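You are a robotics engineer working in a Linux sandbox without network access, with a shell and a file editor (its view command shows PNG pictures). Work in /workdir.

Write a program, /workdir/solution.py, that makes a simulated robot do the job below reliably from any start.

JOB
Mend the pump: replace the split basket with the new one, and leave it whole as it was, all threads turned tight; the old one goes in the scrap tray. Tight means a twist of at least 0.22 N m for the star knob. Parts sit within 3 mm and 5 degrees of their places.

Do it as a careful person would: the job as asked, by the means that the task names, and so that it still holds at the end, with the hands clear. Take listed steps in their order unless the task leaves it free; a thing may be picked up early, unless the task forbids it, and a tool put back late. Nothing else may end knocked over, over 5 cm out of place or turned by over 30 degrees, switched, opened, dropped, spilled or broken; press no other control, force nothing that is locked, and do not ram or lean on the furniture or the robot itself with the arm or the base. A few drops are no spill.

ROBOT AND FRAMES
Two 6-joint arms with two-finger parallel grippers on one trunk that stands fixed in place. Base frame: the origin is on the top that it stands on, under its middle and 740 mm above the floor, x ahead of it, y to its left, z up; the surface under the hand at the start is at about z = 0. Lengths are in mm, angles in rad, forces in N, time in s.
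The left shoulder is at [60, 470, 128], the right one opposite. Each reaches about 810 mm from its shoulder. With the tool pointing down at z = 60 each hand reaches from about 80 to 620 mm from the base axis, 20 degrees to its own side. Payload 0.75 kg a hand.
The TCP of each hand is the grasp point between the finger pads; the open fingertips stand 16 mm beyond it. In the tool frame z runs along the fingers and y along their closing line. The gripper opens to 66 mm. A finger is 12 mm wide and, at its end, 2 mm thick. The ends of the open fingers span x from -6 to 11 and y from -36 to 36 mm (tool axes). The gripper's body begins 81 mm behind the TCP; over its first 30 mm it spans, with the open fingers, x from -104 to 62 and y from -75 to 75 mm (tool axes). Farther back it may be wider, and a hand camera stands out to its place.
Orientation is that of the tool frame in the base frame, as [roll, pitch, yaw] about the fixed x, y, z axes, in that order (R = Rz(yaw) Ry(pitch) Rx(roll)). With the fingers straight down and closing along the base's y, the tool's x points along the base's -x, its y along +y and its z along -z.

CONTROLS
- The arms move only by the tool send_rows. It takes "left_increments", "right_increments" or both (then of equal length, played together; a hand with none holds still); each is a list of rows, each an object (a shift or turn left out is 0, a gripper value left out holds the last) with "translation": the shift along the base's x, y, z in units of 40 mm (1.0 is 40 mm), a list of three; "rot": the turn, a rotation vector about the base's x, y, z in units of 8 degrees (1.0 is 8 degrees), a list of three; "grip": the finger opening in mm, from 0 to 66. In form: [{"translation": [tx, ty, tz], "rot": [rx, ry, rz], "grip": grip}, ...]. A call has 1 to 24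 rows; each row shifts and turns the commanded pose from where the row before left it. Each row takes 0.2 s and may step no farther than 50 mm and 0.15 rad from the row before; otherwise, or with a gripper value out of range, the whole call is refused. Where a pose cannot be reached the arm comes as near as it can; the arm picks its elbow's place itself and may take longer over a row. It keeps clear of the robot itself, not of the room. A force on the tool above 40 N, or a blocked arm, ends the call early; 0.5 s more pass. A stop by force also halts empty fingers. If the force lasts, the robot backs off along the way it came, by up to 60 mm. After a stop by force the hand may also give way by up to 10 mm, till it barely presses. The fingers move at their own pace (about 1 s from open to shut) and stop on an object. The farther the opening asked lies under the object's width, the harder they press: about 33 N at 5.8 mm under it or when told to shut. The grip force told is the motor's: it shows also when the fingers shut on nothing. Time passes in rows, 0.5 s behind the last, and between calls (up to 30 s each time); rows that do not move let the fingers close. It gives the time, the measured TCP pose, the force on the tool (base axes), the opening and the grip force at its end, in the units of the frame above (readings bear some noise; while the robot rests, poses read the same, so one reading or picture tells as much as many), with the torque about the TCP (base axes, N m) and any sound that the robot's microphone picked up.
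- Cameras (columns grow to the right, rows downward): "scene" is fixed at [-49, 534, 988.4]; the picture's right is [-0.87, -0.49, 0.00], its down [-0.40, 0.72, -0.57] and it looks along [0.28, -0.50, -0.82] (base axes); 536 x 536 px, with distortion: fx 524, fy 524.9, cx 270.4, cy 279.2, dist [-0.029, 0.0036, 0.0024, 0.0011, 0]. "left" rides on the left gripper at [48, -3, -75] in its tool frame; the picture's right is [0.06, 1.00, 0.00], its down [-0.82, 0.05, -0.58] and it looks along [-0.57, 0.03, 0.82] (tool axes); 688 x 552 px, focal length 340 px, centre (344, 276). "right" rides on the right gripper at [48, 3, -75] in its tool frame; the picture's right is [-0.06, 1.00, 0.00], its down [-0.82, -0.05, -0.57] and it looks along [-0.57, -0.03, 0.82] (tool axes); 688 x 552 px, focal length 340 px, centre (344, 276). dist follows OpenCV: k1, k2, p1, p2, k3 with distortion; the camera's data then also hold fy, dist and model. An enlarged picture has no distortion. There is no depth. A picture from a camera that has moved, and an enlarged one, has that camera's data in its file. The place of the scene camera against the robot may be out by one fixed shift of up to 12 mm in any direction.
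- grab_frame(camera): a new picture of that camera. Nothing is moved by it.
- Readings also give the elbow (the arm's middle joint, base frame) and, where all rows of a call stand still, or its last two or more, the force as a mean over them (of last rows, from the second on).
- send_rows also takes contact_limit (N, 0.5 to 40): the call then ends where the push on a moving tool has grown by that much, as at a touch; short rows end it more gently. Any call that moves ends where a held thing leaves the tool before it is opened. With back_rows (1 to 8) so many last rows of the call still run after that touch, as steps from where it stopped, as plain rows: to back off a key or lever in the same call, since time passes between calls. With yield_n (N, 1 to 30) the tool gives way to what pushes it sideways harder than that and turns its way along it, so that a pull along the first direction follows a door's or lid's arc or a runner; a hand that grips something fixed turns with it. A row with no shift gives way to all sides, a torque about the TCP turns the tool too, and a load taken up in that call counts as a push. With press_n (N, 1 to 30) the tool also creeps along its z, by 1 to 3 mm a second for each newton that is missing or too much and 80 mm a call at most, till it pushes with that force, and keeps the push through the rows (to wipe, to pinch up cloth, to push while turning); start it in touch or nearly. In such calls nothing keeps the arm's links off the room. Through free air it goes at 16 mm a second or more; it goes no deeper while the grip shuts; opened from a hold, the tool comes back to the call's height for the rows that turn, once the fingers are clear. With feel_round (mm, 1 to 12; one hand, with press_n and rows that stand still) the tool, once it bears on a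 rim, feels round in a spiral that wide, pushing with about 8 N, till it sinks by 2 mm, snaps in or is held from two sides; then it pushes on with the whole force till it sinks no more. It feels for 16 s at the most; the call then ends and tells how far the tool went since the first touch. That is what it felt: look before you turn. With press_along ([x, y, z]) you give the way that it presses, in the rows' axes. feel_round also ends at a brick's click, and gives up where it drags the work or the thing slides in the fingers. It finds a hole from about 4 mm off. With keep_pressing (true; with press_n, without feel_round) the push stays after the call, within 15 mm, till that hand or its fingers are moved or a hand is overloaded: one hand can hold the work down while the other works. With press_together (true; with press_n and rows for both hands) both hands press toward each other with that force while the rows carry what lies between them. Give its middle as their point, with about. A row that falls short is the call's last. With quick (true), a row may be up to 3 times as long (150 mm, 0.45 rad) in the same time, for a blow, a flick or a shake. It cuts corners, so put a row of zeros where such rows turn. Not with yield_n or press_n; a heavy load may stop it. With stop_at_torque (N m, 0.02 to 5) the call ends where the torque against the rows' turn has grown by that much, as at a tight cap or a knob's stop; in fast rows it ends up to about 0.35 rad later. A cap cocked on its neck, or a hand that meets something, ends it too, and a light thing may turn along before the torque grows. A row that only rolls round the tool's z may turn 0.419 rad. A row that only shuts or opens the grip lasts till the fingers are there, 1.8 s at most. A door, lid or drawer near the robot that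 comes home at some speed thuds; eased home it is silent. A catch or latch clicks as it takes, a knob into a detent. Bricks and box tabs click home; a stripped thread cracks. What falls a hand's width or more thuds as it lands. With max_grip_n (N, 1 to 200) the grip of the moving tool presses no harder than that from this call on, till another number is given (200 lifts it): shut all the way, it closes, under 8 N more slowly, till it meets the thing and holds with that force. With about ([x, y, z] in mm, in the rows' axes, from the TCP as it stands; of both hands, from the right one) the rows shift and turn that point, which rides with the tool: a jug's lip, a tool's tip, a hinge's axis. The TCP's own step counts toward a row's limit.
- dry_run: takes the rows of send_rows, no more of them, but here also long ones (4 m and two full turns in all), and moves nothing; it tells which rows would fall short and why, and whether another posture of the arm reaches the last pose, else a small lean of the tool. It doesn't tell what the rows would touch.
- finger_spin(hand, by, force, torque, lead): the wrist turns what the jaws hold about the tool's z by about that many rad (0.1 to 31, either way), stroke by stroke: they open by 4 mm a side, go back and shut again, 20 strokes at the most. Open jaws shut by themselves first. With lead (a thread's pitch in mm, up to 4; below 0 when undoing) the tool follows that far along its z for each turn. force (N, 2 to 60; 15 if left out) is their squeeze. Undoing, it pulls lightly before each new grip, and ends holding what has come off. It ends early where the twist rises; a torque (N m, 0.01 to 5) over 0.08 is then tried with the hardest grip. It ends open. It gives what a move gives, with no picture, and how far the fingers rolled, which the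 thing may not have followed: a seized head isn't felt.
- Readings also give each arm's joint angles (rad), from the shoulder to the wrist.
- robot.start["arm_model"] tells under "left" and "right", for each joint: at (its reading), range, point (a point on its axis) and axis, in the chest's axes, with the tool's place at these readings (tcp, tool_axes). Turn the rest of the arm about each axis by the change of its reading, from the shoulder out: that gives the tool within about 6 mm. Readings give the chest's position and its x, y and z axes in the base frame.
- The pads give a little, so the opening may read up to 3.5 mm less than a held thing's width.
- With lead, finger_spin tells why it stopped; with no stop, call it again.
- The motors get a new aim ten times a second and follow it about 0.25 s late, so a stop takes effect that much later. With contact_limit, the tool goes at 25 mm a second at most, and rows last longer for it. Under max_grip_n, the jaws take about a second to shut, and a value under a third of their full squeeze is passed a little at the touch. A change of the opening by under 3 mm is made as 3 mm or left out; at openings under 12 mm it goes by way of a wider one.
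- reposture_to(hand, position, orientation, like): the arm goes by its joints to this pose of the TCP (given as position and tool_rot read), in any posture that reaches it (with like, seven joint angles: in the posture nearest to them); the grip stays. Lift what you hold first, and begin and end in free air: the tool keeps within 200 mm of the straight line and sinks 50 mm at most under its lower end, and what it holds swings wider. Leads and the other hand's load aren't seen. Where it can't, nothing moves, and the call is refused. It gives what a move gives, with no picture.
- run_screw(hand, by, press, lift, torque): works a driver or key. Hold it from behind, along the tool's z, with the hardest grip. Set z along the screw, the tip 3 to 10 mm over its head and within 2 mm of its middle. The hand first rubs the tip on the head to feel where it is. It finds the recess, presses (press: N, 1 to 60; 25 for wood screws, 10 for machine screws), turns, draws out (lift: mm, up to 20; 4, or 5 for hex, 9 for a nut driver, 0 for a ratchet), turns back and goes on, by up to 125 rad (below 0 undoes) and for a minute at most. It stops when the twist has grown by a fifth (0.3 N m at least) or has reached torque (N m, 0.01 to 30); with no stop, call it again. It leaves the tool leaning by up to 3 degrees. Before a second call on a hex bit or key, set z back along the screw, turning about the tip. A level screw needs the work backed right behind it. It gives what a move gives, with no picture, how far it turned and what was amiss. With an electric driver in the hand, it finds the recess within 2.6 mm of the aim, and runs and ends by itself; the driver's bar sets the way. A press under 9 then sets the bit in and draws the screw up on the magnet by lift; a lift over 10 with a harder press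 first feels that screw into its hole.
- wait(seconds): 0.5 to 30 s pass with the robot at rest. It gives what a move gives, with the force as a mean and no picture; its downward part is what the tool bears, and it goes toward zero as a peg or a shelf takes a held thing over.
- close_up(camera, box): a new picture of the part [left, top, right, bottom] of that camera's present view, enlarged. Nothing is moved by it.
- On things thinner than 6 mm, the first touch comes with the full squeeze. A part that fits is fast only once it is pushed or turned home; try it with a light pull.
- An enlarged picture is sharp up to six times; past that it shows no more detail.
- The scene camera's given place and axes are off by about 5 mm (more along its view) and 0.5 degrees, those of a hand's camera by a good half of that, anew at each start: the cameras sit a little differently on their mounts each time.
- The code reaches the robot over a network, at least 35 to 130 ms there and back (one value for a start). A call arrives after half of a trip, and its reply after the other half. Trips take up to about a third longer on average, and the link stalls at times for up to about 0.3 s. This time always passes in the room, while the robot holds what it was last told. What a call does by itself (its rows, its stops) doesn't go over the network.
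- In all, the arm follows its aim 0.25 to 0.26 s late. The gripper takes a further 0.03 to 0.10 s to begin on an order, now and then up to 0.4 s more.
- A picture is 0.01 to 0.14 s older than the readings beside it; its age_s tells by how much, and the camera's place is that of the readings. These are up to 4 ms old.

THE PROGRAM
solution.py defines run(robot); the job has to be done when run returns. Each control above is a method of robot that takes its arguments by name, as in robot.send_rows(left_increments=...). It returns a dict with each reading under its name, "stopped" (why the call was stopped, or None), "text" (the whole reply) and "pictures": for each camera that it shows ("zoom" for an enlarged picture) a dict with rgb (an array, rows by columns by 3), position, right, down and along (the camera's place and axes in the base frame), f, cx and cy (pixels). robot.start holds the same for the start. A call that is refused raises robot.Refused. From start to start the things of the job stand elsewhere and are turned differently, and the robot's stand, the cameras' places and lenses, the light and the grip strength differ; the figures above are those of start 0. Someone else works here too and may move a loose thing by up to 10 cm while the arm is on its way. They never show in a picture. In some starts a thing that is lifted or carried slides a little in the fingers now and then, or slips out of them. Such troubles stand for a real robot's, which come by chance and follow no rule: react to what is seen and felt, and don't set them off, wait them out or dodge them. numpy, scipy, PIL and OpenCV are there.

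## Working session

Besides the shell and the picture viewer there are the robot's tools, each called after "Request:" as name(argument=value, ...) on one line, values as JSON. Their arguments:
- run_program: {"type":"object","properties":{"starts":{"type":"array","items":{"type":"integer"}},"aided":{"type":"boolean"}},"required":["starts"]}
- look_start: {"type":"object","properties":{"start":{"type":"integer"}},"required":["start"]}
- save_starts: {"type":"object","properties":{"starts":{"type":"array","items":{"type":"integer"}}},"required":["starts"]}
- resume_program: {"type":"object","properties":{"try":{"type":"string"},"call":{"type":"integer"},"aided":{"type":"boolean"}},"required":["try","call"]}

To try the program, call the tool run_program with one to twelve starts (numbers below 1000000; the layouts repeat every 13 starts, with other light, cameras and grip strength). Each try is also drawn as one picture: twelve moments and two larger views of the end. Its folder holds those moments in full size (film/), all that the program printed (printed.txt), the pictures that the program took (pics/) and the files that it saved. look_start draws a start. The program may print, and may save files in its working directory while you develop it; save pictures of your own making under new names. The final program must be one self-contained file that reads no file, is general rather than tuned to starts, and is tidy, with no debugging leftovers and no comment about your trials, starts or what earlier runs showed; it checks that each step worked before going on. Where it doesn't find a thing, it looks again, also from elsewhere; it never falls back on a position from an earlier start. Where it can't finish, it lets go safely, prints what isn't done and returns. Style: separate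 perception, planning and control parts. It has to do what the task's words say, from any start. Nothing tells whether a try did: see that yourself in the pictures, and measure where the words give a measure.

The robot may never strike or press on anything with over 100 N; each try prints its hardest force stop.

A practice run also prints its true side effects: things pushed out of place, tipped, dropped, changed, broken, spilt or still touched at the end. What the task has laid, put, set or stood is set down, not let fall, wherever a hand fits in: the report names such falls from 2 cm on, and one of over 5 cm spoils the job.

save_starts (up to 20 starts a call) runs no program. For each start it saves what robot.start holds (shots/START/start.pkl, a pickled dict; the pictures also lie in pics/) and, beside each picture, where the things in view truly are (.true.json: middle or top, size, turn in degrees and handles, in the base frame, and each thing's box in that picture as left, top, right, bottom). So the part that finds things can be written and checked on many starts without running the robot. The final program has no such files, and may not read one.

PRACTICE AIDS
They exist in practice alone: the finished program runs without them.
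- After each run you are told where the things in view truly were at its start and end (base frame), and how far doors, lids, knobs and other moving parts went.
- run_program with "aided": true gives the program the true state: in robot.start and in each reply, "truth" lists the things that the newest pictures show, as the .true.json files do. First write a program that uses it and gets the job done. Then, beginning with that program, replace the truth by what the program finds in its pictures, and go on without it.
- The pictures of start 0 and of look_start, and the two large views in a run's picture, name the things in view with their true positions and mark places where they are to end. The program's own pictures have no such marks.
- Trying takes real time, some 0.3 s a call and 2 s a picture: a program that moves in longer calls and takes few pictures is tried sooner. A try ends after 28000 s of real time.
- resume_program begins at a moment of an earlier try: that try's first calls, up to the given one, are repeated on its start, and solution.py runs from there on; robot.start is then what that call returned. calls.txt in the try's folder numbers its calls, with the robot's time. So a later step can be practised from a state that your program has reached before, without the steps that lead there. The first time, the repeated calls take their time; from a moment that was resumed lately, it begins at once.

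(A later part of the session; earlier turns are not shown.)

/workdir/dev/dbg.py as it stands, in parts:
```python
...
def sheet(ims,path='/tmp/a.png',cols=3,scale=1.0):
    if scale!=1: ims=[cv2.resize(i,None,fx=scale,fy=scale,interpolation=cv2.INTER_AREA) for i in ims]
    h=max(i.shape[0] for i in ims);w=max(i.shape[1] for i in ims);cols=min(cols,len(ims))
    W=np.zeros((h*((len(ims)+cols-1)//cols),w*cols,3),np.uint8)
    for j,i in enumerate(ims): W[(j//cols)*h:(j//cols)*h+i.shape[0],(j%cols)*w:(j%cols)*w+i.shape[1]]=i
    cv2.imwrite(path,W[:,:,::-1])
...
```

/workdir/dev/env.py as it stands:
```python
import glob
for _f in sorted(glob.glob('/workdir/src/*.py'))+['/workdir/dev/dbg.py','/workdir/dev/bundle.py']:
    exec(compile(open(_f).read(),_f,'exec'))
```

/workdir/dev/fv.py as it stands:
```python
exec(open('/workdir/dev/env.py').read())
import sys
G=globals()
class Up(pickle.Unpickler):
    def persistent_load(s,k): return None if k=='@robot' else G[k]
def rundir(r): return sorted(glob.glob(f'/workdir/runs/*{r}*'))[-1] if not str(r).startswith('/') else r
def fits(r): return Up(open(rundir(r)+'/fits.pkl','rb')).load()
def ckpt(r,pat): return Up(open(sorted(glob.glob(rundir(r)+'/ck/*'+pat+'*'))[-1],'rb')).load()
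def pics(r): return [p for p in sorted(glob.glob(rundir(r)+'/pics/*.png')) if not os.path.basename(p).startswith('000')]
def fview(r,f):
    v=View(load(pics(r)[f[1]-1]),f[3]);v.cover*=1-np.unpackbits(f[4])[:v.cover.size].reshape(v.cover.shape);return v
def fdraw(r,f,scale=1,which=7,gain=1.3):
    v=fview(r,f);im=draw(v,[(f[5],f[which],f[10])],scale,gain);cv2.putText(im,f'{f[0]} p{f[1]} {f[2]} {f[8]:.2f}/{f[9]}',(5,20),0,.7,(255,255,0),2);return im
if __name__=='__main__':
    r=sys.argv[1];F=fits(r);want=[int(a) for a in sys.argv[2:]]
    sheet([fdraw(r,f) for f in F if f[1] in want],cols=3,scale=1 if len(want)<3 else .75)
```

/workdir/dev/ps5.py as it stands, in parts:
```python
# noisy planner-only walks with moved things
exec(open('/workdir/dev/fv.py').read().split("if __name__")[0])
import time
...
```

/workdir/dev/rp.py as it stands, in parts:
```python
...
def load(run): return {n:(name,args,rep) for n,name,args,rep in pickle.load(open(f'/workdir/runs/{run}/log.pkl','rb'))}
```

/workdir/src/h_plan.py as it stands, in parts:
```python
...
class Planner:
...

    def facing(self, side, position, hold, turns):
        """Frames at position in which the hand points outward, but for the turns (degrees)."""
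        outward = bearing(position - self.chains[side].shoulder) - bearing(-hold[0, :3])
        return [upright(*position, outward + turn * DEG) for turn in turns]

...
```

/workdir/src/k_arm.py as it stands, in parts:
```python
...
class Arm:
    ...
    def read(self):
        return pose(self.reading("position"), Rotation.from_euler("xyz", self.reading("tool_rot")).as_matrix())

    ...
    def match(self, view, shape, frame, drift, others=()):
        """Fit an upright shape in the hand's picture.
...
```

Request:
run_program(starts=[284,285,286,287,288,289,290,291,292,293,294,295])

```text
start 284: the program ran to its end; ended at 1131 s after 564 calls; force stops 0; side effects: none; picture: runs/052_start284/film.png
truly, at the start (base frame, mm): pool pump middle [250.0, 153.0, 117.0], turned 135.0 degrees; new basket middle [-44.0, 135.0, 64.0], turned -27.0 degrees; strainer lid middle [302.0, 102.0, 184.0], turned 135.0 degrees; clamp bar middle [302.0, 102.0, 216.0], turned -135.0 degrees; star knob middle [361.0, 161.0, 237.0], turned 135.0 degrees; star knob middle [243.0, 42.0, 237.0], turned 135.0 degrees; split basket middle [302.0, 102.0, 117.0], turned 135.0 degrees; scrap tray top [0.0, -185.0, 4.0], turned 90.0 degrees
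truly, at the end (base frame, mm): pool pump middle [250.0, 153.0, 117.0], turned 136.0 degrees; new basket middle [303.0, 102.0, 117.0], turned -44.0 degrees; strainer lid middle [302.0, 103.0, 184.0], turned 133.0 degrees; clamp bar middle [303.0, 102.0, 216.0], turned -135.0 degrees; star knob middle [361.0, 162.0, 237.0], turned 158.0 degrees; star knob middle [243.0, 42.0, 237.0], turned 108.0 degrees; split basket middle [-6.0, -186.0, 68.0], turned -138.0 degrees; scrap tray top [0.0, -185.0, 4.0], turned 90.0 degrees

start 285: the program ran to its end; ended at 1005 s after 548 calls; force stops 0; side effects: none; picture: runs/052_start285/film.png
truly, at the start (base frame, mm): pool pump middle [179.0, 60.0, 117.0], turned -83.0 degrees; new basket middle [376.0, -27.0, 64.0], turned 12.0 degrees; strainer lid middle [170.0, 132.0, 184.0], turned -83.0 degrees; clamp bar middle [170.0, 132.0, 216.0], turned 7.0 degrees; star knob middle [87.0, 122.0, 237.0], turned -83.0 degrees; star knob middle [253.0, 142.0, 237.0], turned -83.0 degrees; split basket middle [170.0, 132.0, 117.0], turned -83.0 degrees; scrap tray top [400.0, 285.0, 4.0], turned -90.0 degrees; scrap tray middle [400.0, 285.0, 18.0], turned -90.0 degrees
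truly, at the end (base frame, mm): pool pump middle [177.0, 61.0, 117.0], turned -84.0 degrees; new basket middle [169.0, 132.0, 117.0], turned -83.0 degrees; strainer lid middle [169.0, 133.0, 184.0], turned -86.0 degrees; clamp bar middle [167.0, 134.0, 216.0], turned 6.0 degrees; star knob middle [85.0, 124.0, 237.0], turned 55.0 degrees; star knob middle [252.0, 143.0, 237.0], turned -72.0 degrees; split basket middle [388.0, 286.0, 68.0], turned -89.0 degrees; scrap tray middle [400.0, 285.0, 18.0], turned -90.0 degrees; leaflet middle [650.0, 365.0, 133.0], turned -85.0 degrees
truly, parts that move: garden sliding door slides from 0 (shut) to 1250 (open) mm: 1250 at the start, 1250 to 1250 on the way, 1250 at the end
While bringing the strainer lid to the seat: the strainer lid is not where it was.

start 286: the program ran to its end; ended at 1642 s after 663 calls; force stops 0; side effects: none; picture: runs/052_start286/film.png
truly, at the start (base frame, mm): pool pump middle [240.0, -79.0, 117.0], turned -102.0 degrees; new basket middle [305.0, -381.0, 64.0], turned -6.0 degrees; strainer lid middle [255.0, -8.0, 184.0], turned -102.0 degrees; clamp bar middle [255.0, -8.0, 216.0], turned -12.0 degrees; star knob middle [173.0, 10.0, 237.0], turned -102.0 degrees; star knob middle [337.0, -25.0, 237.0], turned -102.0 degrees; split basket middle [255.0, -8.0, 117.0], turned -102.0 degrees; scrap tray top [300.0, 235.0, 4.0], turned -90.0 degrees; garden sliding door middle [467.0, 813.0, 394.0], slid to 1250.0 (shut 0.0, open 1250.0); scrap tray middle [300.0, 235.0, 18.0], turned -90.0 degrees; leaflet middle [529.0, 191.0, 133.0], turned -92.0 degrees
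truly, at the end (base frame, mm): pool pump middle [240.0, -79.0, 117.0], turned -102.0 degrees; new basket middle [254.0, -8.0, 117.0], turned 82.0 degrees; strainer lid middle [255.0, -8.0, 184.0], turned -102.0 degrees; clamp bar middle [257.0, -7.0, 216.0], turned -12.0 degrees; star knob middle [173.0, 10.0, 237.0], turned -102.0 degrees; star knob middle [338.0, -25.0, 237.0], turned -90.0 degrees; split basket middle [301.0, 237.0, 68.0], turned -43.0 degrees; scrap tray middle [300.0, 235.0, 18.0], turned -90.0 degrees; leaflet middle [529.0, 191.0, 133.0], turned -92.0 degrees
truly, parts that move: garden sliding door slides from 0 (shut) to 1250 (open) mm: 1250 at the start, 1250 to 1250 on the way, 1250 at the end

start 287: the program ran to its end; ended at 1137 s after 559 calls; force stops 0; side effects: none; picture: runs/052_start287/film.png
truly, at the start (base frame, mm): pool pump middle [179.0, 27.0, 117.0], turned -92.0 degrees; new basket middle [367.0, -331.0, 64.0], turned -114.0 degrees; strainer lid middle [183.0, 100.0, 184.0], turned -92.0 degrees; clamp bar middle [183.0, 100.0, 216.0], turned -2.0 degrees; star knob middle [99.0, 103.0, 237.0], turned -92.0 degrees; star knob middle [266.0, 96.0, 237.0], turned -92.0 degrees; split basket middle [183.0, 100.0, 117.0], turned -92.0 degrees; scrap tray top [420.0, -12.0, 4.0], turned 120.0 degrees
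truly, at the end (base frame, mm): pool pump middle [180.0, 27.0, 117.0], turned -92.0 degrees; new basket middle [183.0, 99.0, 117.0], turned -92.0 degrees; strainer lid middle [182.0, 100.0, 184.0], turned -92.0 degrees; clamp bar middle [182.0, 101.0, 216.0], turned -2.0 degrees; star knob middle [99.0, 103.0, 237.0], turned -66.0 degrees; star knob middle [267.0, 97.0, 237.0], turned -90.0 degrees; split basket middle [420.0, -15.0, 68.0], turned -54.0 degrees; scrap tray top [420.0, -12.0, 4.0], turned 120.0 degrees; garden sliding door middle [567.0, 763.0, 394.0], slid to 1250.0 (shut 0.0, open 1250.0)
truly, parts that move: garden sliding door slides from 0 (shut) to 1250 (open) mm: 1250 at the start, 1250 to 1250 on the way, 1250 at the end

start 288: the program ran to its end; ended at 1856 s after 736 calls; force stops 0; side effects: none; picture: runs/052_start288/film.png
truly, at the start (base frame, mm): pool pump middle [328.0, -125.0, 117.0], turned -146.0 degrees; new basket middle [264.0, -365.0, 64.0], turned 88.0 degrees; strainer lid middle [388.0, -84.0, 184.0], turned -146.0 degrees; clamp bar middle [388.0, -84.0, 216.0], turned -56.0 degrees; star knob middle [341.0, -14.0, 237.0], turned -146.0 degrees; star knob middle [436.0, -153.0, 237.0], turned -146.0 degrees; split basket middle [388.0, -84.0, 117.0], turned -146.0 degrees; scrap tray top [400.0, 185.0, 4.0], turned -90.0 degrees; garden sliding door middle [567.0, 763.0, 394.0], slid to 1250.0 (shut 0.0, open 1250.0); leaflet middle [612.0, 310.0, 133.0], turned -91.0 degrees; scrap tray middle [400.0, 185.0, 18.0], turned -90.0 degrees
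truly, at the end (base frame, mm): pool pump middle [328.0, -125.0, 117.0], turned -146.0 degrees; new basket middle [388.0, -83.0, 117.0], turned 34.0 degrees; strainer lid middle [388.0, -83.0, 184.0], turned -139.0 degrees; clamp bar middle [389.0, -83.0, 216.0], turned -56.0 degrees; star knob middle [341.0, -14.0, 237.0], turned -100.0 degrees; star knob middle [436.0, -153.0, 237.0], turned -154.0 degrees; split basket middle [390.0, 187.0, 68.0], turned -132.0 degrees; scrap tray top [400.0, 185.0, 4.0], turned -90.0 degrees; garden sliding door middle [567.0, 763.0, 394.0], slid to 1250.0 (shut 0.0, open 1250.0); leaflet middle [612.0, 310.0, 133.0], turned -91.0 degrees
truly, parts that move: garden sliding door slides from 0 (shut) to 1250 (open) mm: 1250 at the start, 1250 to 1250 on the way, 1250 at the end

start 289: the program ran to its end; ended at 1321 s after 609 calls; force stops 0; side effects: none; picture: runs/052_start289/film.png
truly, at the start (base frame, mm): pool pump middle [199.0, -110.0, 117.0], turned -98.0 degrees; new basket middle [459.0, -138.0, 64.0], turned 78.0 degrees; strainer lid middle [209.0, -38.0, 184.0], turned -98.0 degrees; clamp bar middle [209.0, -38.0, 216.0], turned -8.0 degrees; star knob middle [126.0, -27.0, 237.0], turned -98.0 degrees; star knob middle [292.0, -49.0, 237.0], turned -98.0 degrees; split basket middle [209.0, -38.0, 117.0], turned -98.0 degrees; scrap tray top [431.0, 130.0, 4.0], turned 73.0 degrees; leaflet middle [644.0, 360.0, 133.0], turned -91.0 degrees
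truly, at the end (base frame, mm): pool pump middle [199.0, -110.0, 117.0], turned -98.0 degrees; new basket middle [209.0, -37.0, 117.0], turned 82.0 degrees; strainer lid middle [209.0, -37.0, 184.0], turned -98.0 degrees; clamp bar middle [208.0, -37.0, 216.0], turned -8.0 degrees; star knob middle [126.0, -27.0, 237.0], turned -91.0 degrees; star knob middle [292.0, -49.0, 237.0], turned -109.0 degrees; split basket middle [433.0, 129.0, 68.0], turned -43.0 degrees; leaflet middle [644.0, 360.0, 133.0], turned -91.0 degrees

start 290: the program ran to its end; ended at 1361 s after 587 calls; force stops 0; side effects: none; picture: runs/052_start290/film.png
truly, at the start (base frame, mm): pool pump middle [236.0, -118.0, 117.0], turned -82.0 degrees; new basket middle [340.0, -390.0, 64.0], turned -94.0 degrees; strainer lid middle [226.0, -46.0, 184.0], turned -82.0 degrees; clamp bar middle [226.0, -46.0, 216.0], turned 8.0 degrees; star knob middle [143.0, -57.0, 237.0], turned -82.0 degrees; star knob middle [310.0, -35.0, 237.0], turned -82.0 degrees; split basket middle [226.0, -46.0, 117.0], turned -82.0 degrees; scrap tray top [400.0, 185.0, 4.0], turned -90.0 degrees; garden sliding door middle [567.0, 763.0, 394.0], slid to 1250.0 (shut 0.0, open 1250.0); leaflet middle [617.0, 316.0, 133.0], turned -88.0 degrees; scrap tray middle [400.0, 185.0, 18.0], turned -90.0 degrees
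truly, at the end (base frame, mm): pool pump middle [235.0, -119.0, 117.0], turned -82.0 degrees; new basket middle [224.0, -46.0, 117.0], turned 98.0 degrees; strainer lid middle [225.0, -46.0, 184.0], turned -79.0 degrees; clamp bar middle [224.0, -47.0, 216.0], turned 7.0 degrees; star knob middle [141.0, -58.0, 237.0], turned -56.0 degrees; star knob middle [308.0, -35.0, 237.0], turned -83.0 degrees; split basket middle [404.0, 187.0, 68.0], turned -41.0 degrees; garden sliding door middle [567.0, 763.0, 394.0], slid to 1250.0 (shut 0.0, open 1250.0); leaflet middle [617.0, 316.0, 133.0], turned -88.0 degrees
truly, parts that move: garden sliding door slides from 0 (shut) to 1250 (open) mm: 1250 at the start, 1250 to 1250 on the way, 1250 at the end

start 291: the program ran to its end; ended at 1374 s after 601 calls; force stops 0; side effects: none; picture: runs/052_start291/film.png
truly, at the start (base frame, mm): pool pump middle [191.0, -97.0, 117.0], turned -85.0 degrees; new basket middle [431.0, -334.0, 64.0], turned -77.0 degrees; strainer lid middle [184.0, -24.0, 184.0], turned -85.0 degrees; clamp bar middle [184.0, -24.0, 216.0], turned 5.0 degrees; star knob middle [101.0, -32.0, 237.0], turned -85.0 degrees; star knob middle [268.0, -16.0, 237.0], turned -85.0 degrees; split basket middle [184.0, -24.0, 117.0], turned -85.0 degrees; scrap tray top [400.0, 185.0, 4.0], turned -90.0 degrees; garden sliding door middle [567.0, 763.0, 394.0], slid to 1250.0 (shut 0.0, open 1250.0); scrap tray middle [400.0, 185.0, 18.0], turned -90.0 degrees
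truly, at the end (base frame, mm): pool pump middle [190.0, -98.0, 117.0], turned -84.0 degrees; new basket middle [181.0, -25.0, 117.0], turned 98.0 degrees; strainer lid middle [181.0, -26.0, 184.0], turned -83.0 degrees; clamp bar middle [181.0, -25.0, 216.0], turned 6.0 degrees; star knob middle [98.0, -34.0, 237.0], turned -99.0 degrees; star knob middle [265.0, -16.0, 237.0], turned -78.0 degrees; split basket middle [400.0, 185.0, 68.0], turned -40.0 degrees
truly, parts that move: garden sliding door slides from 0 (shut) to 1250 (open) mm: 1250 at the start, 1250 to 1250 on the way, 1250 at the end
While bringing the clamp bar to the table: stopped in row 7 (right hand): the held thing left the tool; the commanded pose is now the measured one.

start 292: the program ran to its end; ended at 1556 s after 666 calls; force stops 0; side effects: none; picture: runs/052_start292/film.png
truly, at the start (base frame, mm): pool pump middle [272.0, -103.0, 117.0], turned -85.0 degrees; new basket middle [339.0, -468.0, 64.0], turned -84.0 degrees; strainer lid middle [265.0, -30.0, 184.0], turned -85.0 degrees; clamp bar middle [265.0, -30.0, 216.0], turned 5.0 degrees; star knob middle [182.0, -38.0, 237.0], turned -85.0 degrees; star knob middle [349.0, -22.0, 237.0], turned -85.0 degrees; split basket middle [265.0, -30.0, 117.0], turned -85.0 degrees; scrap tray top [400.0, 185.0, 4.0], turned -90.0 degrees; garden sliding door middle [567.0, 763.0, 394.0], slid to 1250.0 (shut 0.0, open 1250.0); scrap tray middle [400.0, 185.0, 18.0], turned -90.0 degrees
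truly, at the end (base frame, mm): pool pump middle [273.0, -102.0, 117.0], turned -84.0 degrees; new basket middle [266.0, -29.0, 117.0], turned 96.0 degrees; strainer lid middle [265.0, -30.0, 184.0], turned 121.0 degrees; clamp bar middle [265.0, -29.0, 216.0], turned 6.0 degrees; star knob middle [182.0, -39.0, 237.0], turned -59.0 degrees; star knob middle [349.0, -20.0, 237.0], turned -74.0 degrees; split basket middle [398.0, 181.0, 68.0], turned -38.0 degrees; garden sliding door middle [567.0, 763.0, 394.0], slid to 1250.0 (shut 0.0, open 1250.0)
truly, parts that move: garden sliding door slides from 0 (shut) to 1250 (open) mm: 1250 at the start, 1250 to 1250 on the way, 1250 at the end
While bringing the strainer lid to the seat: the strainer lid is not where it was.

start 293: the program ran to its end; ended at 1463 s after 642 calls; force stops 1, the hardest at 41 N; side effects: none; picture: runs/052_start293/film.png
truly, at the start (base frame, mm): pool pump middle [278.0, -112.0, 117.0], turned -39.0 degrees; new basket middle [382.0, -446.0, 64.0], turned 80.0 degrees; strainer lid middle [222.0, -66.0, 184.0], turned -39.0 degrees; clamp bar middle [222.0, -66.0, 216.0], turned 51.0 degrees; star knob middle [169.0, -131.0, 237.0], turned -39.0 degrees; star knob middle [275.0, -1.0, 237.0], turned -39.0 degrees; split basket middle [222.0, -66.0, 117.0], turned -39.0 degrees; scrap tray top [400.0, 185.0, 4.0], turned -90.0 degrees; garden sliding door middle [567.0, 763.0, 394.0], slid to 1250.0 (shut 0.0, open 1250.0); scrap tray middle [400.0, 185.0, 18.0], turned -90.0 degrees
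truly, at the end (base frame, mm): pool pump middle [278.0, -112.0, 117.0], turned -39.0 degrees; new basket middle [222.0, -66.0, 117.0], turned -39.0 degrees; strainer lid middle [222.0, -66.0, 184.0], turned -167.0 degrees; clamp bar middle [221.0, -66.0, 216.0], turned 51.0 degrees; star knob middle [169.0, -132.0, 237.0], turned -14.0 degrees; star knob middle [274.0, 0.0, 237.0], turned -50.0 degrees; split basket middle [400.0, 184.0, 68.0], turned -39.0 degrees
truly, parts that move: garden sliding door slides from 0 (shut) to 1250 (open) mm: 1250 at the start, 1250 to 1250 on the way, 1250 at the end
While bringing the strainer lid to the table: stopped in row 4 (right hand): the force on the tool passed its limit at 41 N (the readings are from after the stop); the commanded pose is now the measured one.
While bringing the star knob to the seat: the star knob is not where it was.

start 294: the program ran to its end; ended at 1865 s after 722 calls; force stops 0; side effects: none; picture: runs/052_start294/film.png
truly, at the start (base frame, mm): pool pump middle [261.0, -70.0, 117.0], turned -90.0 degrees; new basket middle [76.0, -212.0, 64.0], turned 17.0 degrees; strainer lid middle [261.0, 3.0, 184.0], turned -90.0 degrees; clamp bar middle [261.0, 3.0, 216.0], turned 0.0 degrees; star knob middle [177.0, 3.0, 237.0], turned -90.0 degrees; star knob middle [345.0, 3.0, 237.0], turned -90.0 degrees; split basket middle [261.0, 3.0, 117.0], turned -90.0 degrees; scrap tray top [250.0, 235.0, 4.0], turned -90.0 degrees; leaflet middle [463.0, 339.0, 133.0], turned -87.0 degrees; garden sliding door middle [417.0, 813.0, 394.0], slid to 1250.0 (shut 0.0, open 1250.0); scrap tray middle [250.0, 235.0, 18.0], turned -90.0 degrees
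truly, at the end (base frame, mm): pool pump middle [258.0, -71.0, 117.0], turned -89.0 degrees; new basket middle [256.0, 3.0, 117.0], turned -89.0 degrees; strainer lid middle [257.0, 3.0, 184.0], turned -88.0 degrees; clamp bar middle [255.0, 2.0, 216.0], turned 1.0 degrees; star knob middle [173.0, 1.0, 237.0], turned -27.0 degrees; star knob middle [341.0, 4.0, 237.0], turned -91.0 degrees; split basket middle [250.0, 233.0, 68.0], turned -50.0 degrees; leaflet middle [463.0, 339.0, 133.0], turned -87.0 degrees; garden sliding door middle [417.0, 813.0, 394.0], slid to 1250.0 (shut 0.0, open 1250.0); scrap tray middle [250.0, 235.0, 18.0], turned -90.0 degrees
truly, parts that move: garden sliding door slides from 0 (shut) to 1250 (open) mm: 1250 at the start, 1250 to 1250 on the way, 1250 at the end

start 295: the program ran to its end; ended at 979 s after 515 calls; force stops 0; side effects: none; picture: runs/052_start295/film.png
truly, at the start (base frame, mm): pool pump middle [186.0, 13.0, 117.0], turned -88.0 degrees; new basket middle [383.0, -212.0, 64.0], turned -4.0 degrees; strainer lid middle [184.0, 86.0, 184.0], turned -88.0 degrees; clamp bar middle [184.0, 86.0, 216.0], turned 2.0 degrees; star knob middle [100.0, 83.0, 237.0], turned -88.0 degrees; star knob middle [268.0, 88.0, 237.0], turned -88.0 degrees; split basket middle [184.0, 86.0, 117.0], turned -88.0 degrees; scrap tray top [400.0, 285.0, 4.0], turned -90.0 degrees; scrap tray middle [400.0, 285.0, 18.0], turned -90.0 degrees
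truly, at the end (base frame, mm): pool pump middle [187.0, 13.0, 117.0], turned -88.0 degrees; new basket middle [185.0, 86.0, 117.0], turned 96.0 degrees; strainer lid middle [184.0, 86.0, 184.0], turned -88.0 degrees; clamp bar middle [183.0, 87.0, 216.0], turned 2.0 degrees; star knob middle [100.0, 83.0, 237.0], turned -64.0 degrees; star knob middle [268.0, 89.0, 237.0], turned -89.0 degrees; split basket middle [388.0, 287.0, 68.0], turned -89.0 degrees; scrap tray middle [400.0, 285.0, 18.0], turned -90.0 degrees
truly, parts that move: garden sliding door slides from 0 (shut) to 1250 (open) mm: 1250 at the start, 1250 to 1250 on the way, 1250 at the end
```

```bash
cd /workdir; d=runs/052_start293; ls $d; ls $d/pics | grep png | sed -n 40,75p | tr '\n' ' '; grep -n -i "stop\|force" $d/calls.txt | head; sed -n '225,275p' $d/calls.txt | tr '\n' ';'
```

```text
calls.txt
film
film.png
pics
printed.txt
solution.py
217_right.png 229_right.png 230_scene.png 232_right.png 235_right.png 245_right.png 249_scene.png 250_right.png 261_right.png 262_scene.png 265_right.png 268_right.png 275_right.png 279_scene.png 280_right.png 291_right.png 293_scene.png 294_right.png 306_right.png 308_right.png 309_scene.png 312_left.png 314_left.png 317_left.png 326_left.png 329_scene.png 330_left.png 340_left.png 342_left.png 343_scene.png 346_right.png 348_right.png 351_right.png 356_right.png 359_scene.png 360_right.png 225 578.9 s send_rows;226 579.6 s send_rows;227 579.7 s grab_frame;228 581.8 s send_rows;229 584.2 s send_rows;230 584.2 s grab_frame;231 586.8 s send_rows;232 587.8 s send_rows;233 589.4 s send_rows;234 591.1 s send_rows;235 593.2 s send_rows;236 596.0 s send_rows;237 596.0 s grab_frame;238 602.9 s send_rows;239 603.8 s send_rows;240 603.9 s grab_frame;241 604.1 s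 grab_frame;242 605.9 s send_rows;243 607.3 s send_rows;244 608.7 s send_rows;245 610.0 s send_rows;246 611.6 s send_rows;247 612.9 s send_rows;248 614.3 s send_rows;249 615.0 s send_rows;250 615.8 s reposture_to;251 618.2 s send_rows;252 618.2 s grab_frame;253 620.1 s send_rows;254 620.1 s grab_frame;255 620.4 s grab_frame;256 622.4 s send_rows;257 623.8 s send_rows;258 625.3 s send_rows;259 626.9 s send_rows;260 628.5 s send_rows;261 629.8 s send_rows;262 631.4 s send_rows;263 632.7 s send_rows;264 633.7 s send_rows;265 635.7 s send_rows;266 639.2 s send_rows;267 639.2 s grab_frame;268 649.7 s send_rows;269 649.7 s grab_frame;270 652.5 s grab_frame;271 656.6 s send_rows;272 660.1 s send_rows;273 660.2 s grab_frame;274 663.7 s send_rows;275 663.7 s grab_frame;
```

View /workdir/runs/052_start293/film.png

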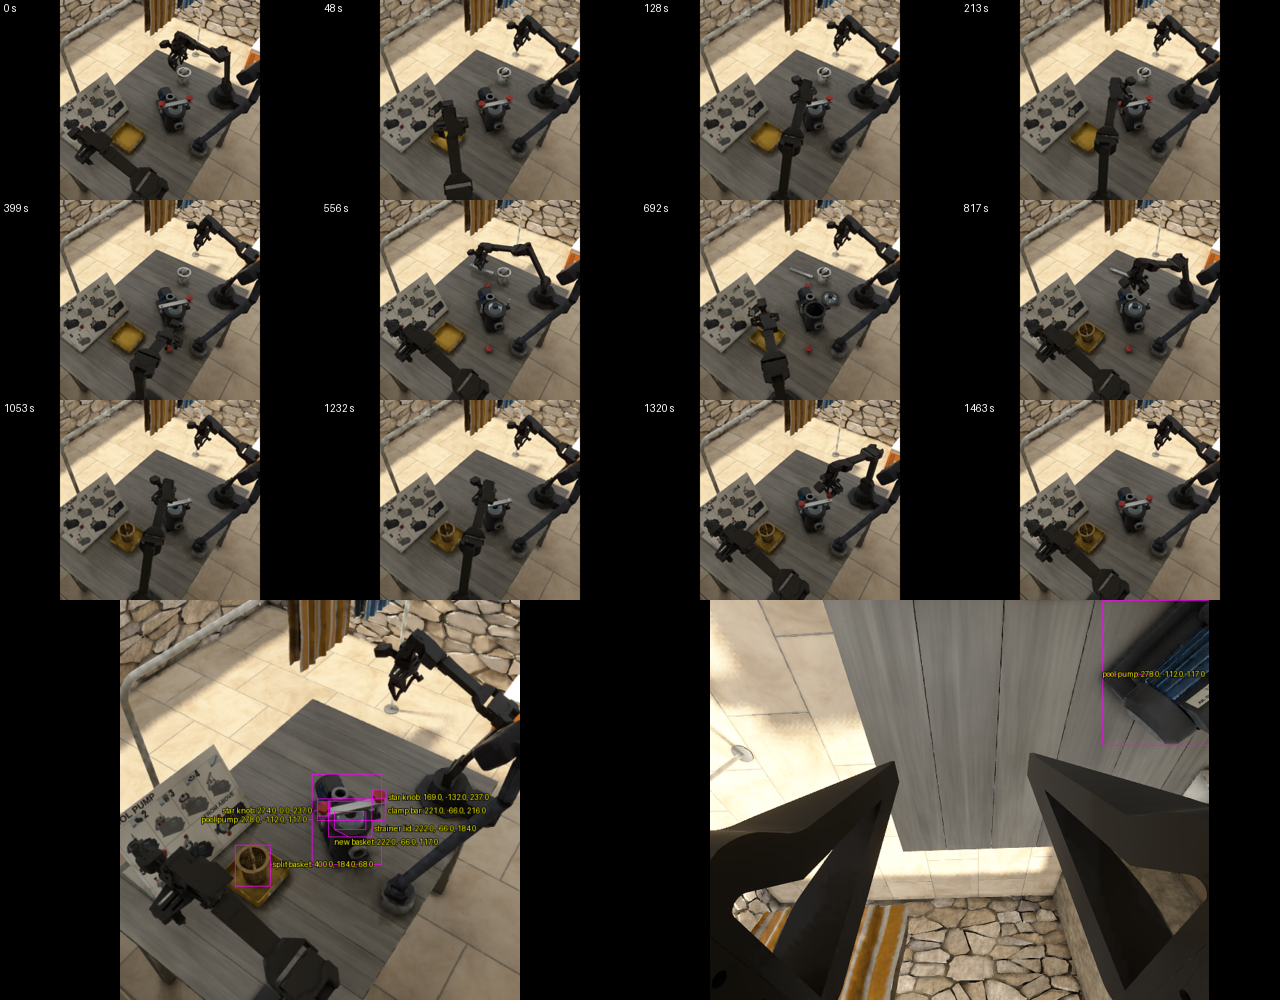

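```bash
cd /workdir && python3 - <<'EOF'
exec(open('dev/fv.py').read().split("if __name__")[0])
r='052_start293';P=pics(r)
calls=[l.split() for l in open(rundir(r)+'/calls.txt')];g=[int(c[0]) for c in calls if c[3]=='grab_frame']
print(len(P),len(g))
sel=[(c,p) for c,p in zip(g,P) if 236<=c<=268]
ims=[]
for c,p in sel:
    d=load(p);print(c,os.path.basename(p),np.round(d['position']),np.round(d['along'],2));im=np.clip(d['rgb']*1.4,0,255).astype(np.uint8);cv2.putText(im,str(c),(5,30),0,1,(255,255,0),2);ims.append(im)
sheet(ims,cols=4,scale=.6)
EOF
```

```text
127 127
237 275_right.png [ 199. -107.  374.] [ 0.23  0.55 -0.8 ]
240 279_scene.png [-214.  715. 1275.] [ 0.36 -0.52 -0.78]
241 280_right.png [ 201. -299.  167.] [ 0.52 -0.22 -0.82]
252 291_right.png [ 202. -299.  171.] [ 0.53 -0.21 -0.82]
254 293_scene.png [-214.  715. 1275.] [ 0.36 -0.52 -0.78]
255 294_right.png [ 200. -300.  168.] [ 0.53 -0.22 -0.82]
267 306_right.png [ 160. -383.  387.] [ 0.48  0.38 -0.8 ]
```

View /tmp/a.png

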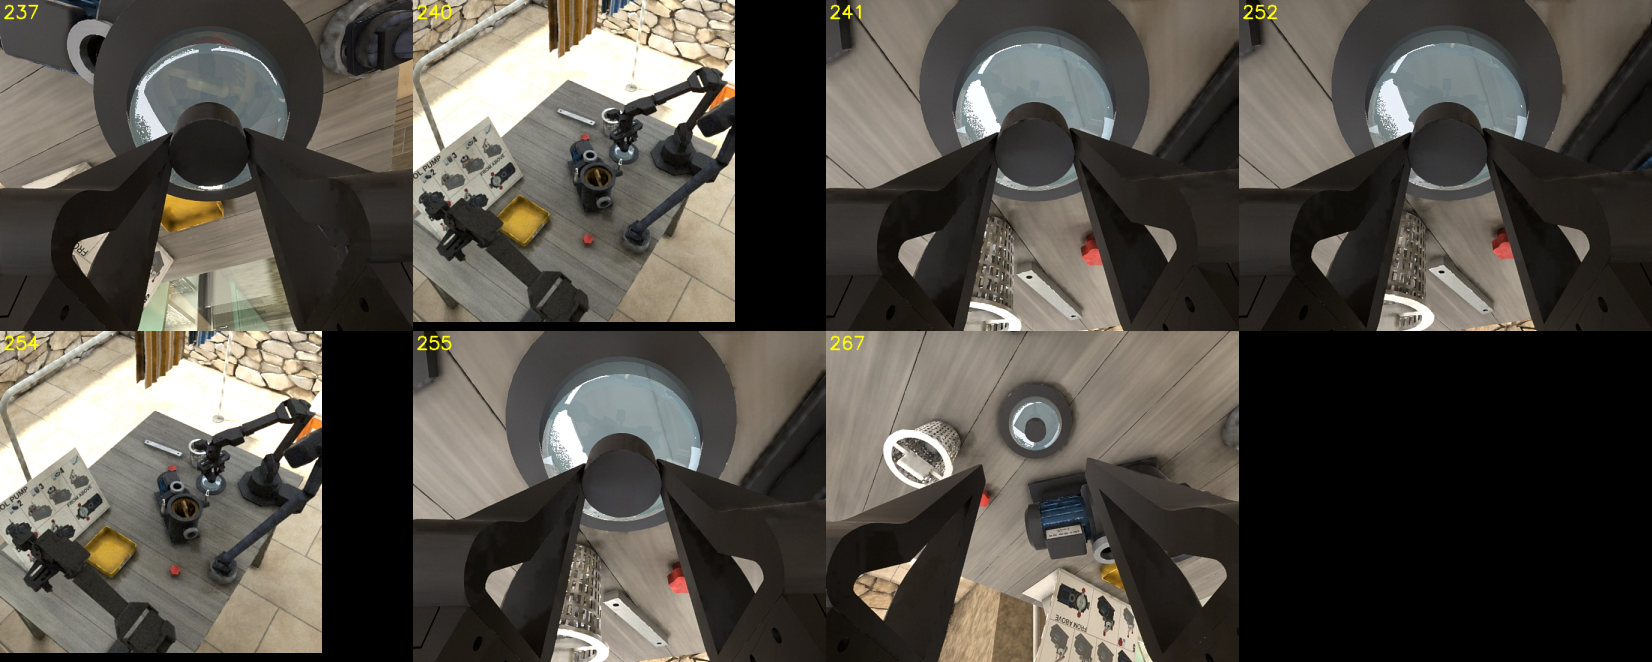

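```bash
cd /workdir && cat > /tmp/low.py <<'EOF'
import re,glob,sys,numpy as np,pickle
np.set_printoptions(precision=1,suppress=True,linewidth=200)
rows=[]
for d in sorted(sum([glob.glob(f'runs/{p}_*') for p in sys.argv[1:]],[])):
    try: L=open(d+'/notes.txt').read().split('\n');log={n:(name,k,r) for n,name,k,r in pickle.load(open(d+'/log.pkl','rb'))}
    except Exception: continue
    mode=side=None;step=''
    for l in L:
        if '=====' in l: step=' '.join(l.split()[2:4])
        m=re.match(r' *(\d+) +# (set_down|fit_on) (\w+)',l)
        if m: mode,side,n0=m[2],m[3],int(m[1])
        m=re.match(r' *(\d+) +lowered ([-\d.]+) p \[(.*?)\]',l)
        if m:
            n=int(m[1]);p=np.array(m[3].split(),float);seq=[]
            k=n
            while k in log and log[k][0]=='send_rows' and len(seq)<12: seq.insert(0,(log[k][2][side+'_position'][2],log[k][2][side+'_force'][2]));k-=1
            r=np.hypot(p[0]-60,abs(p[1])-470) if (p[1]>0)==(side=='left') else np.hypot(p[0]-60,abs(p[1])+470)
            rows.append((d[5:],n,mode,step,r,float(m[2]),np.array(seq)))
if __name__=='__main__':
    for mode in ('set_down','fit_on'):
        for lo,hi in ((0,260),(260,320),(320,400),(400,480),(480,700)):
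            F=[r[6][-1,1] for r in rows if r[2]==mode and lo<=r[4]<hi]
            if F: print(mode,lo,hi,len(F),np.percentile(F,[5,50,90,100]))
    for r in sorted(rows,key=lambda r:-r[6][-1,1])[:12]: print(r[:4],round(r[4]),r[5],'z',r[6][-6:,0],'F',r[6][-6:,1])
    # force in free air during the lowering
    fr=[r[6][1:-3,1] for r in rows if r[2]=='set_down' and len(r[6])>4]
    print('free air',np.percentile(np.concatenate(fr),[1,50,99,100]))
EOF
python3 /tmp/low.py 039 044 046 049 050 051
```

```text
set_down 0 260 24 [12.1 18.2 23.3 25.4]
set_down 260 320 41 [ 4.  11.8 17.7 20.8]
set_down 320 400 60 [ 2.1  7.8 12.8 15. ]
set_down 400 480 68 [ 0.7  5.4  8.5 12.1]
set_down 480 700 73 [-1.2  2.2  6.2  8.9]
fit_on 320 400 36 [-0.   7.8 12.  12.9]
fit_on 400 480 98 [-2.7  4.4  9.3 13.2]
fit_on 480 700 105 [-4.6  3.4  8.5 10.3]
('044_start220', 82, 'set_down', 'star knob') 223 -0.2 z [37.4 34.1 32.3 29.1 29.  28.8] F [-1.7 -2.8 -2.2  4.6 14.9 25.4]
('049_start273', 364, 'set_down', 'split basket') 240 17.6 z [141.3 141.3 141.1 139.9] F [17.8 13.5 17.2 24.4]
('046_start246', 85, 'set_down', 'star knob') 220 -0.6 z [41.2 38.9 35.  33.6 33.  32.9] F [-0.4  0.5 -0.7  1.6 20.4 23.9]
('044_start220', 136, 'set_down', 'star knob') 249 -0.3 z [37.4 34.1 30.7 29.1 29.  28.7] F [-1.7 -2.2 -1.  -1.4 13.3 21.8]
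('039_start176', 183, 'set_down', 'star knob') 251 -0.8 z [37.4 33.5 30.9 28.2 26.6 26.4] F [ 0.8 -0.4 -0.6 -0.6 11.8 21.4]
('039_start182', 253, 'set_down', 'strainer lid') 276 -0.9 z [57.7 53.2 50.  49.6 49.5 49.4] F [-2.9 -2.1 -1.9  2.8 14.2 20.8]
('046_start246', 138, 'set_down', 'star knob') 221 -1.0 z [40.4 37.  33.7 31.3 29.3 29.1] F [-0.2 -0.6 -0.3 -0.1  9.6 20.8]
('046_start254', 214, 'set_down', 'clamp bar') 242 -1.6 z [27.5 25.4 22.9 19.3 18.4 18. ] F [-2.1 -3.4 -2.  -2.7  6.4 20.8]
('039_start178', 135, 'set_down', 'star knob') 222 -0.3 z [35.1 32.3 29.7 26.5 26.4 26. ] F [-1.8 -0.4 -1.6 -1.5  9.8 20.4]
('039_start181', 135, 'set_down', 'star knob') 264 -0.4 z [36.1 32.2 28.5 26.9 26.9 26.1] F [-1.9 -1.6 -1.3  1.4  9.5 20.4]
('046_start245', 89, 'set_down', 'star knob') 266 -0.0 z [38.2 34.9 32.1 30.4 30.2 29.8] F [-0.4 -1.6 -0.9  1.5 13.8 20.2]
('039_start183', 99, 'set_down', 'star knob') 249 -0.7 z [36.1 32.2 29.6 27.  26.9 26.3] F [ 0.2 -2.9 -1.4  2.5 12.2 20.1]
free air [-3.6 -1.3  1.1  3.3]
```

```bash
cd /workdir && cat > /tmp/sp.py <<'EOF'
import re,glob,sys,numpy as np,pickle,collections
tot=collections.defaultdict(list)
for d in sorted(glob.glob('runs/049_*')):
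    L=open(d+'/notes.txt').read().split('\n');log=pickle.load(open(d+'/log.pkl','rb'))
    T={}
    for n,name,k,r in log:
        t=r.get('truth')
        if t is None: continue
        t=t['things'] if isinstance(t,dict) else t
        T[n]={nm:[x for x in t if x['name']==nm] for nm in('new basket','strainer lid','pool pump','star knob')}
    def at(n,nm,after):
        ks=sorted(k for k in T if T[k][nm] and (k>n if after else k<=n))
        if not ks: return None
        k=ks[0] if after else ks[-1];return k,T[k][nm][0]['yaw']
    marks=[(int(l.split()[0]),l.split()[-1]) for l in L if ' COND ' in l];out=[]
    for (a,c),(b,_) in zip(marks,marks[1:]):
        if c=='-': continue
        res=[]
        for nm in('new basket','strainer lid'):
            x,y=at(a,nm,True),at(b,nm,True)
            res.append(None if not x or not y or x[0]>a+8 or y[0]>b+8 else (y[1]-x[1]+180)%360-180)
        tot[c].append(res);out.append(f'{c}:{res[0]}/{res[1]}')
    print(d[-3:],' '.join(out))
for c,v in tot.items():
    for i,nm in enumerate(('basket','lid')):
        x=np.abs([r[i] for r in v if r[i] is not None]);print(c,nm,len(x),'>3:',(x>3).sum(),'>10:',(x>10).sum(),'mean %.1f'%x.mean())
EOF
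python3 /tmp/sp.py | cut -c1-420
```

```text
267 hold:0.0/0.0 3:0.0/0.0 8:0.0/0.0 hold:0.0/0.0 8:0.0/0.0 3:0.0/0.0 hold:0.0/0.0 8:0.0/0.0 3:0.0/0.0 8:0.0/0.0 3:0.0/0.0 hold:0.0/0.0 hold:0.0/0.0 3:0.0/0.0 8:0.0/0.0 8:0.0/0.0 3:-2.0/0.0 hold:0.0/0.0 3:0.0/0.0 8:0.0/0.0 hold:0.0/0.0 3:0.0/0.0 8:0.0/0.0 hold:0.0/0.0 3:0.0/0.0 hold:0.0/0.0 8:0.0/0.0 hold:0.0/0.0 3:0.0/0.0 8:0.0/0.0 8:0.0/0.0 3:0.0/0.0 hold:0.0/0.0 8:0.0/0.0 3:0.0/0.0 hold:0.0/0.0 hold:0.0/0.0 8:0.0/
268 
270 8:0.0/0.0 3:0.0/0.0 hold:0.0/0.0 3:0.0/0.0 8:0.0/0.0 hold:0.0/0.0 hold:0.0/0.0 3:0.0/0.0 8:0.0/0.0 3:0.0/0.0 hold:0.0/0.0 8:0.0/0.0 hold:0.0/0.0 8:0.0/0.0 3:0.0/0.0 3:0.0/0.0 hold:-2.0/0.0 8:0.0/0.0 8:0.0/0.0 3:0.0/0.0 hold:0.0/0.0 3:4.0/0.0 8:0.0/0.0 hold:0.0/0.0 hold:0.0/0.0 3:0.0/0.0 8:0.0/0.0 8:0.0/0.0 hold:0.0/0.0 3:0.0/0.0 hold:0.0/0.0 3:0.0/0.0 8:0.0/0.0
273 
275 hold:0.0/0.0 3:0.0/0.0 8:0.0/-1.0 3:0.0/0.0 8:0.0/0.0 hold:0.0/0.0 3:0.0/0.0 8:0.0/0.0 hold:0.0/0.0 hold:0.0/0.0 8:0.0/0.0 3:0.0/0.0 8:0.0/0.0 hold:0.0/0.0 3:0.0/0.0 8:0.0/0.0 3:0.0/0.0 hold:0.0/0.0 hold:0.0/0.0 3:-6.0/0.0 8:0.0/0.0 3:0.0/0.0 8:0.0/0.0 hold:0.0/0.0 3:0.0/0.0 8:0.0/0.0 hold:0.0/0.0 hold:0.0/0.0 8:0.0/0.0 3:0.0/0.0 8:0.0/0.0 hold:0.0/0.0 3:0.0/0.0
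276 8:0.0/0.0 3:0.0/0.0 hold:0.0/0.0 hold:0.0/0.0 3:0.0/0.0 8:0.0/0.0 3:0.0/0.0 8:0.0/0.0 hold:0.0/0.0 hold:0.0/0.0 3:0.0/0.0 8:0.0/0.0 3:0.0/0.0 8:0.0/0.0 hold:0.0/0.0 hold:0.0/0.0 3:0.0/0.0 8:-1.0/-1.0 8:0.0/0.0 hold:0.0/0.0 3:0.0/0.0 3:0.0/0.0 hold:0.0/0.0 8:0.0/0.0 3:0.0/0.0 hold:0.0/0.0 8:0.0/0.0 hold:0.0/0.0 3:0.0/0.0 8:0.0/0.0
277 3:0.0/0.0 hold:0.0/0.0 8:0.0/0.0 hold:0.0/0.0 8:0.0/0.0 3:0.0/0.0 3:0.0/0.0 hold:0.0/0.0 8:0.0/0.0 3:1.0/0.0 hold:0.0/0.0 8:0.0/0.0 8:0.0/0.0 hold:0.0/0.0 3:0.0/0.0 hold:0.0/0.0 8:0.0/0.0 3:0.0/0.0 3:0.0/0.0 8:0.0/0.0 hold:0.0/0.0 8:0.0/0.0 hold:0.0/0.0 3:0.0/0.0 3:0.0/0.0 8:0.0/0.0 hold:0.0/0.0 8:0.0/0.0 hold:0.0/0.0 3:0.0/0.0 8:0.0/0.0 3:0.0/0.0 hold:0.0/0.0 8:0.0/0.0 hold:0.0/0.0 3:0.0/0.0 hold:0.0/0.0 8:0.0/0
278 3:0.0/0.0 hold:0.0/0.0 8:0.0/0.0 8:0.0/0.0 3:0.0/0.0 hold:0.0/0.0 8:0.0/0.0 hold:0.0/0.0 3:0.0/0.0 8:0.0/0.0 hold:0.0/0.0 3:0.0/0.0 hold:0.0/0.0 8:0.0/0.0 3:0.0/0.0 3:0.0/0.0 hold:0.0/0.0 8:0.0/0.0 8:0.0/0.0 3:0.0/0.0 hold:0.0/0.0 8:0.0/0.0 hold:0.0/0.0 3:0.0/0.0 3:0.0/0.0 hold:0.0/0.0 8:0.0/0.0 hold:0.0/0.0 3:0.0/0.0 8:0.0/0.0 3:0.0/0.0 8:0.0/0.0 hold:0.0/0.0 8:0.0/0.0 hold:0.0/0.0 3:0.0/0.0 8:0.0/0.0 hold:0.0/0
279 3:0.0/0.0 8:0.0/0.0 hold:0.0/0.0 hold:0.0/0.0 3:0.0/0.0 8:0.0/0.0 hold:0.0/0.0 3:0.0/0.0 8:0.0/0.0 3:0.0/0.0 8:0.0/0.0 hold:0.0/0.0 hold:0.0/0.0 8:0.0/0.0 3:0.0/0.0 8:0.0/0.0 hold:0.0/0.0 3:0.0/0.0 8:0.0/0.0 3:0.0/0.0 hold:0.0/0.0 8:0.0/0.0 hold:0.0/0.0 3:0.0/0.0 8:0.0/0.0 hold:0.0/0.0 3:0.0/0.0 3:0.0/0.0 hold:0.0/0.0 8:0.0/0.0 hold:0.0/0.0 8:0.0/0.0 3:0.0/0.0 8:0.0/0.0 hold:0.0/0.0 3:0.0/0.0 8:0.0/0.0 3:0.0/0.0 
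280 hold:0.0/0.0 3:0.0/0.0 8:0.0/0.0 8:0.0/0.0 3:0.0/-1.0 hold:0.0/0.0 3:0.0/0.0 hold:0.0/1.0 8:0.0/-1.0 3:0.0/0.0 8:0.0/0.0 hold:0.0/0.0 8:0.0/0.0 hold:0.0/0.0 3:0.0/0.0 8:0.0/0.0 hold:0.0/0.0 3:0.0/0.0 3:0.0/0.0 hold:0.0/0.0 8:0.0/0.0 hold:0.0/0.0 8:0.0/0.0 3:0.0/0.0 hold:0.0/0.0 3:0.0/0.0 8:0.0/0.0 8:0.0/0.0 3:0.0/0.0 hold:0.0/0.0 8:0.0/0.0 hold:0.0/0.0 3:0.0/0.0 3:0.0/0.0 hold:0.0/0.0 8:0.0/0.0 8:0.0/0.0 3:0.0/0.
281 8:0.0/0.0 hold:0.0/0.0 3:0.0/0.0 hold:0.0/0.0 3:0.0/0.0 8:0.0/0.0 hold:0.0/0.0 8:0.0/0.0 3:0.0/0.0 hold:0.0/0.0 8:0.0/-1.0 3:0.0/0.0 8:0.0/0.0 3:0.0/0.0 hold:0.0/0.0 3:0.0/0.0 hold:7.0/0.0 8:0.0/0.0 8:0.0/0.0 hold:0.0/0.0 3:0.0/0.0 3:0.0/0.0 hold:0.0/0.0 8:0.0/0.0 8:0.0/0.0 3:0.0/0.0 hold:0.0/0.0 hold:0.0/0.0 3:0.0/0.0 8:0.0/0.0 3:0.0/0.0 hold:0.0/0.0 8:0.0/0.0 hold:0.0/0.0 3:0.0/0.0 8:0.0/0.0
283 8:0.0/0.0 3:0.0/0.0 hold:0.0/0.0 8:0.0/0.0 3:0.0/0.0 hold:0.0/0.0 3:0.0/0.0 8:0.0/0.0 hold:0.0/0.0 hold:0.0/0.0 3:0.0/0.0 8:0.0/0.0 3:0.0/0.0 hold:0.0/0.0 8:0.0/0.0 3:0.0/0.0 hold:0.0/0.0 8:0.0/0.0 8:0.0/0.0 hold:0.0/0.0 3:0.0/0.0 8:0.0/0.0 hold:0.0/0.0 3:0.0/0.0 3:2.0/0.0 hold:0.0/0.0 8:0.0/0.0 hold:0.0/0.0 3:0.0/0.0 8:0.0/0.0 hold:0.0/0.0 8:0.0/0.0 3:0.0/0.0
hold basket 125 >3: 1 >10: 0 mean 0.1
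hold lid 125 >3: 0 >10: 0 mean 0.0
3 basket 125 >3: 2 >10: 0 mean 0.1
3 lid 125 >3: 0 >10: 0 mean 0.0
8 basket 125 >3: 0 >10: 0 mean 0.0
8 lid 125 >3: 0 >10: 0 mean 0.0
```

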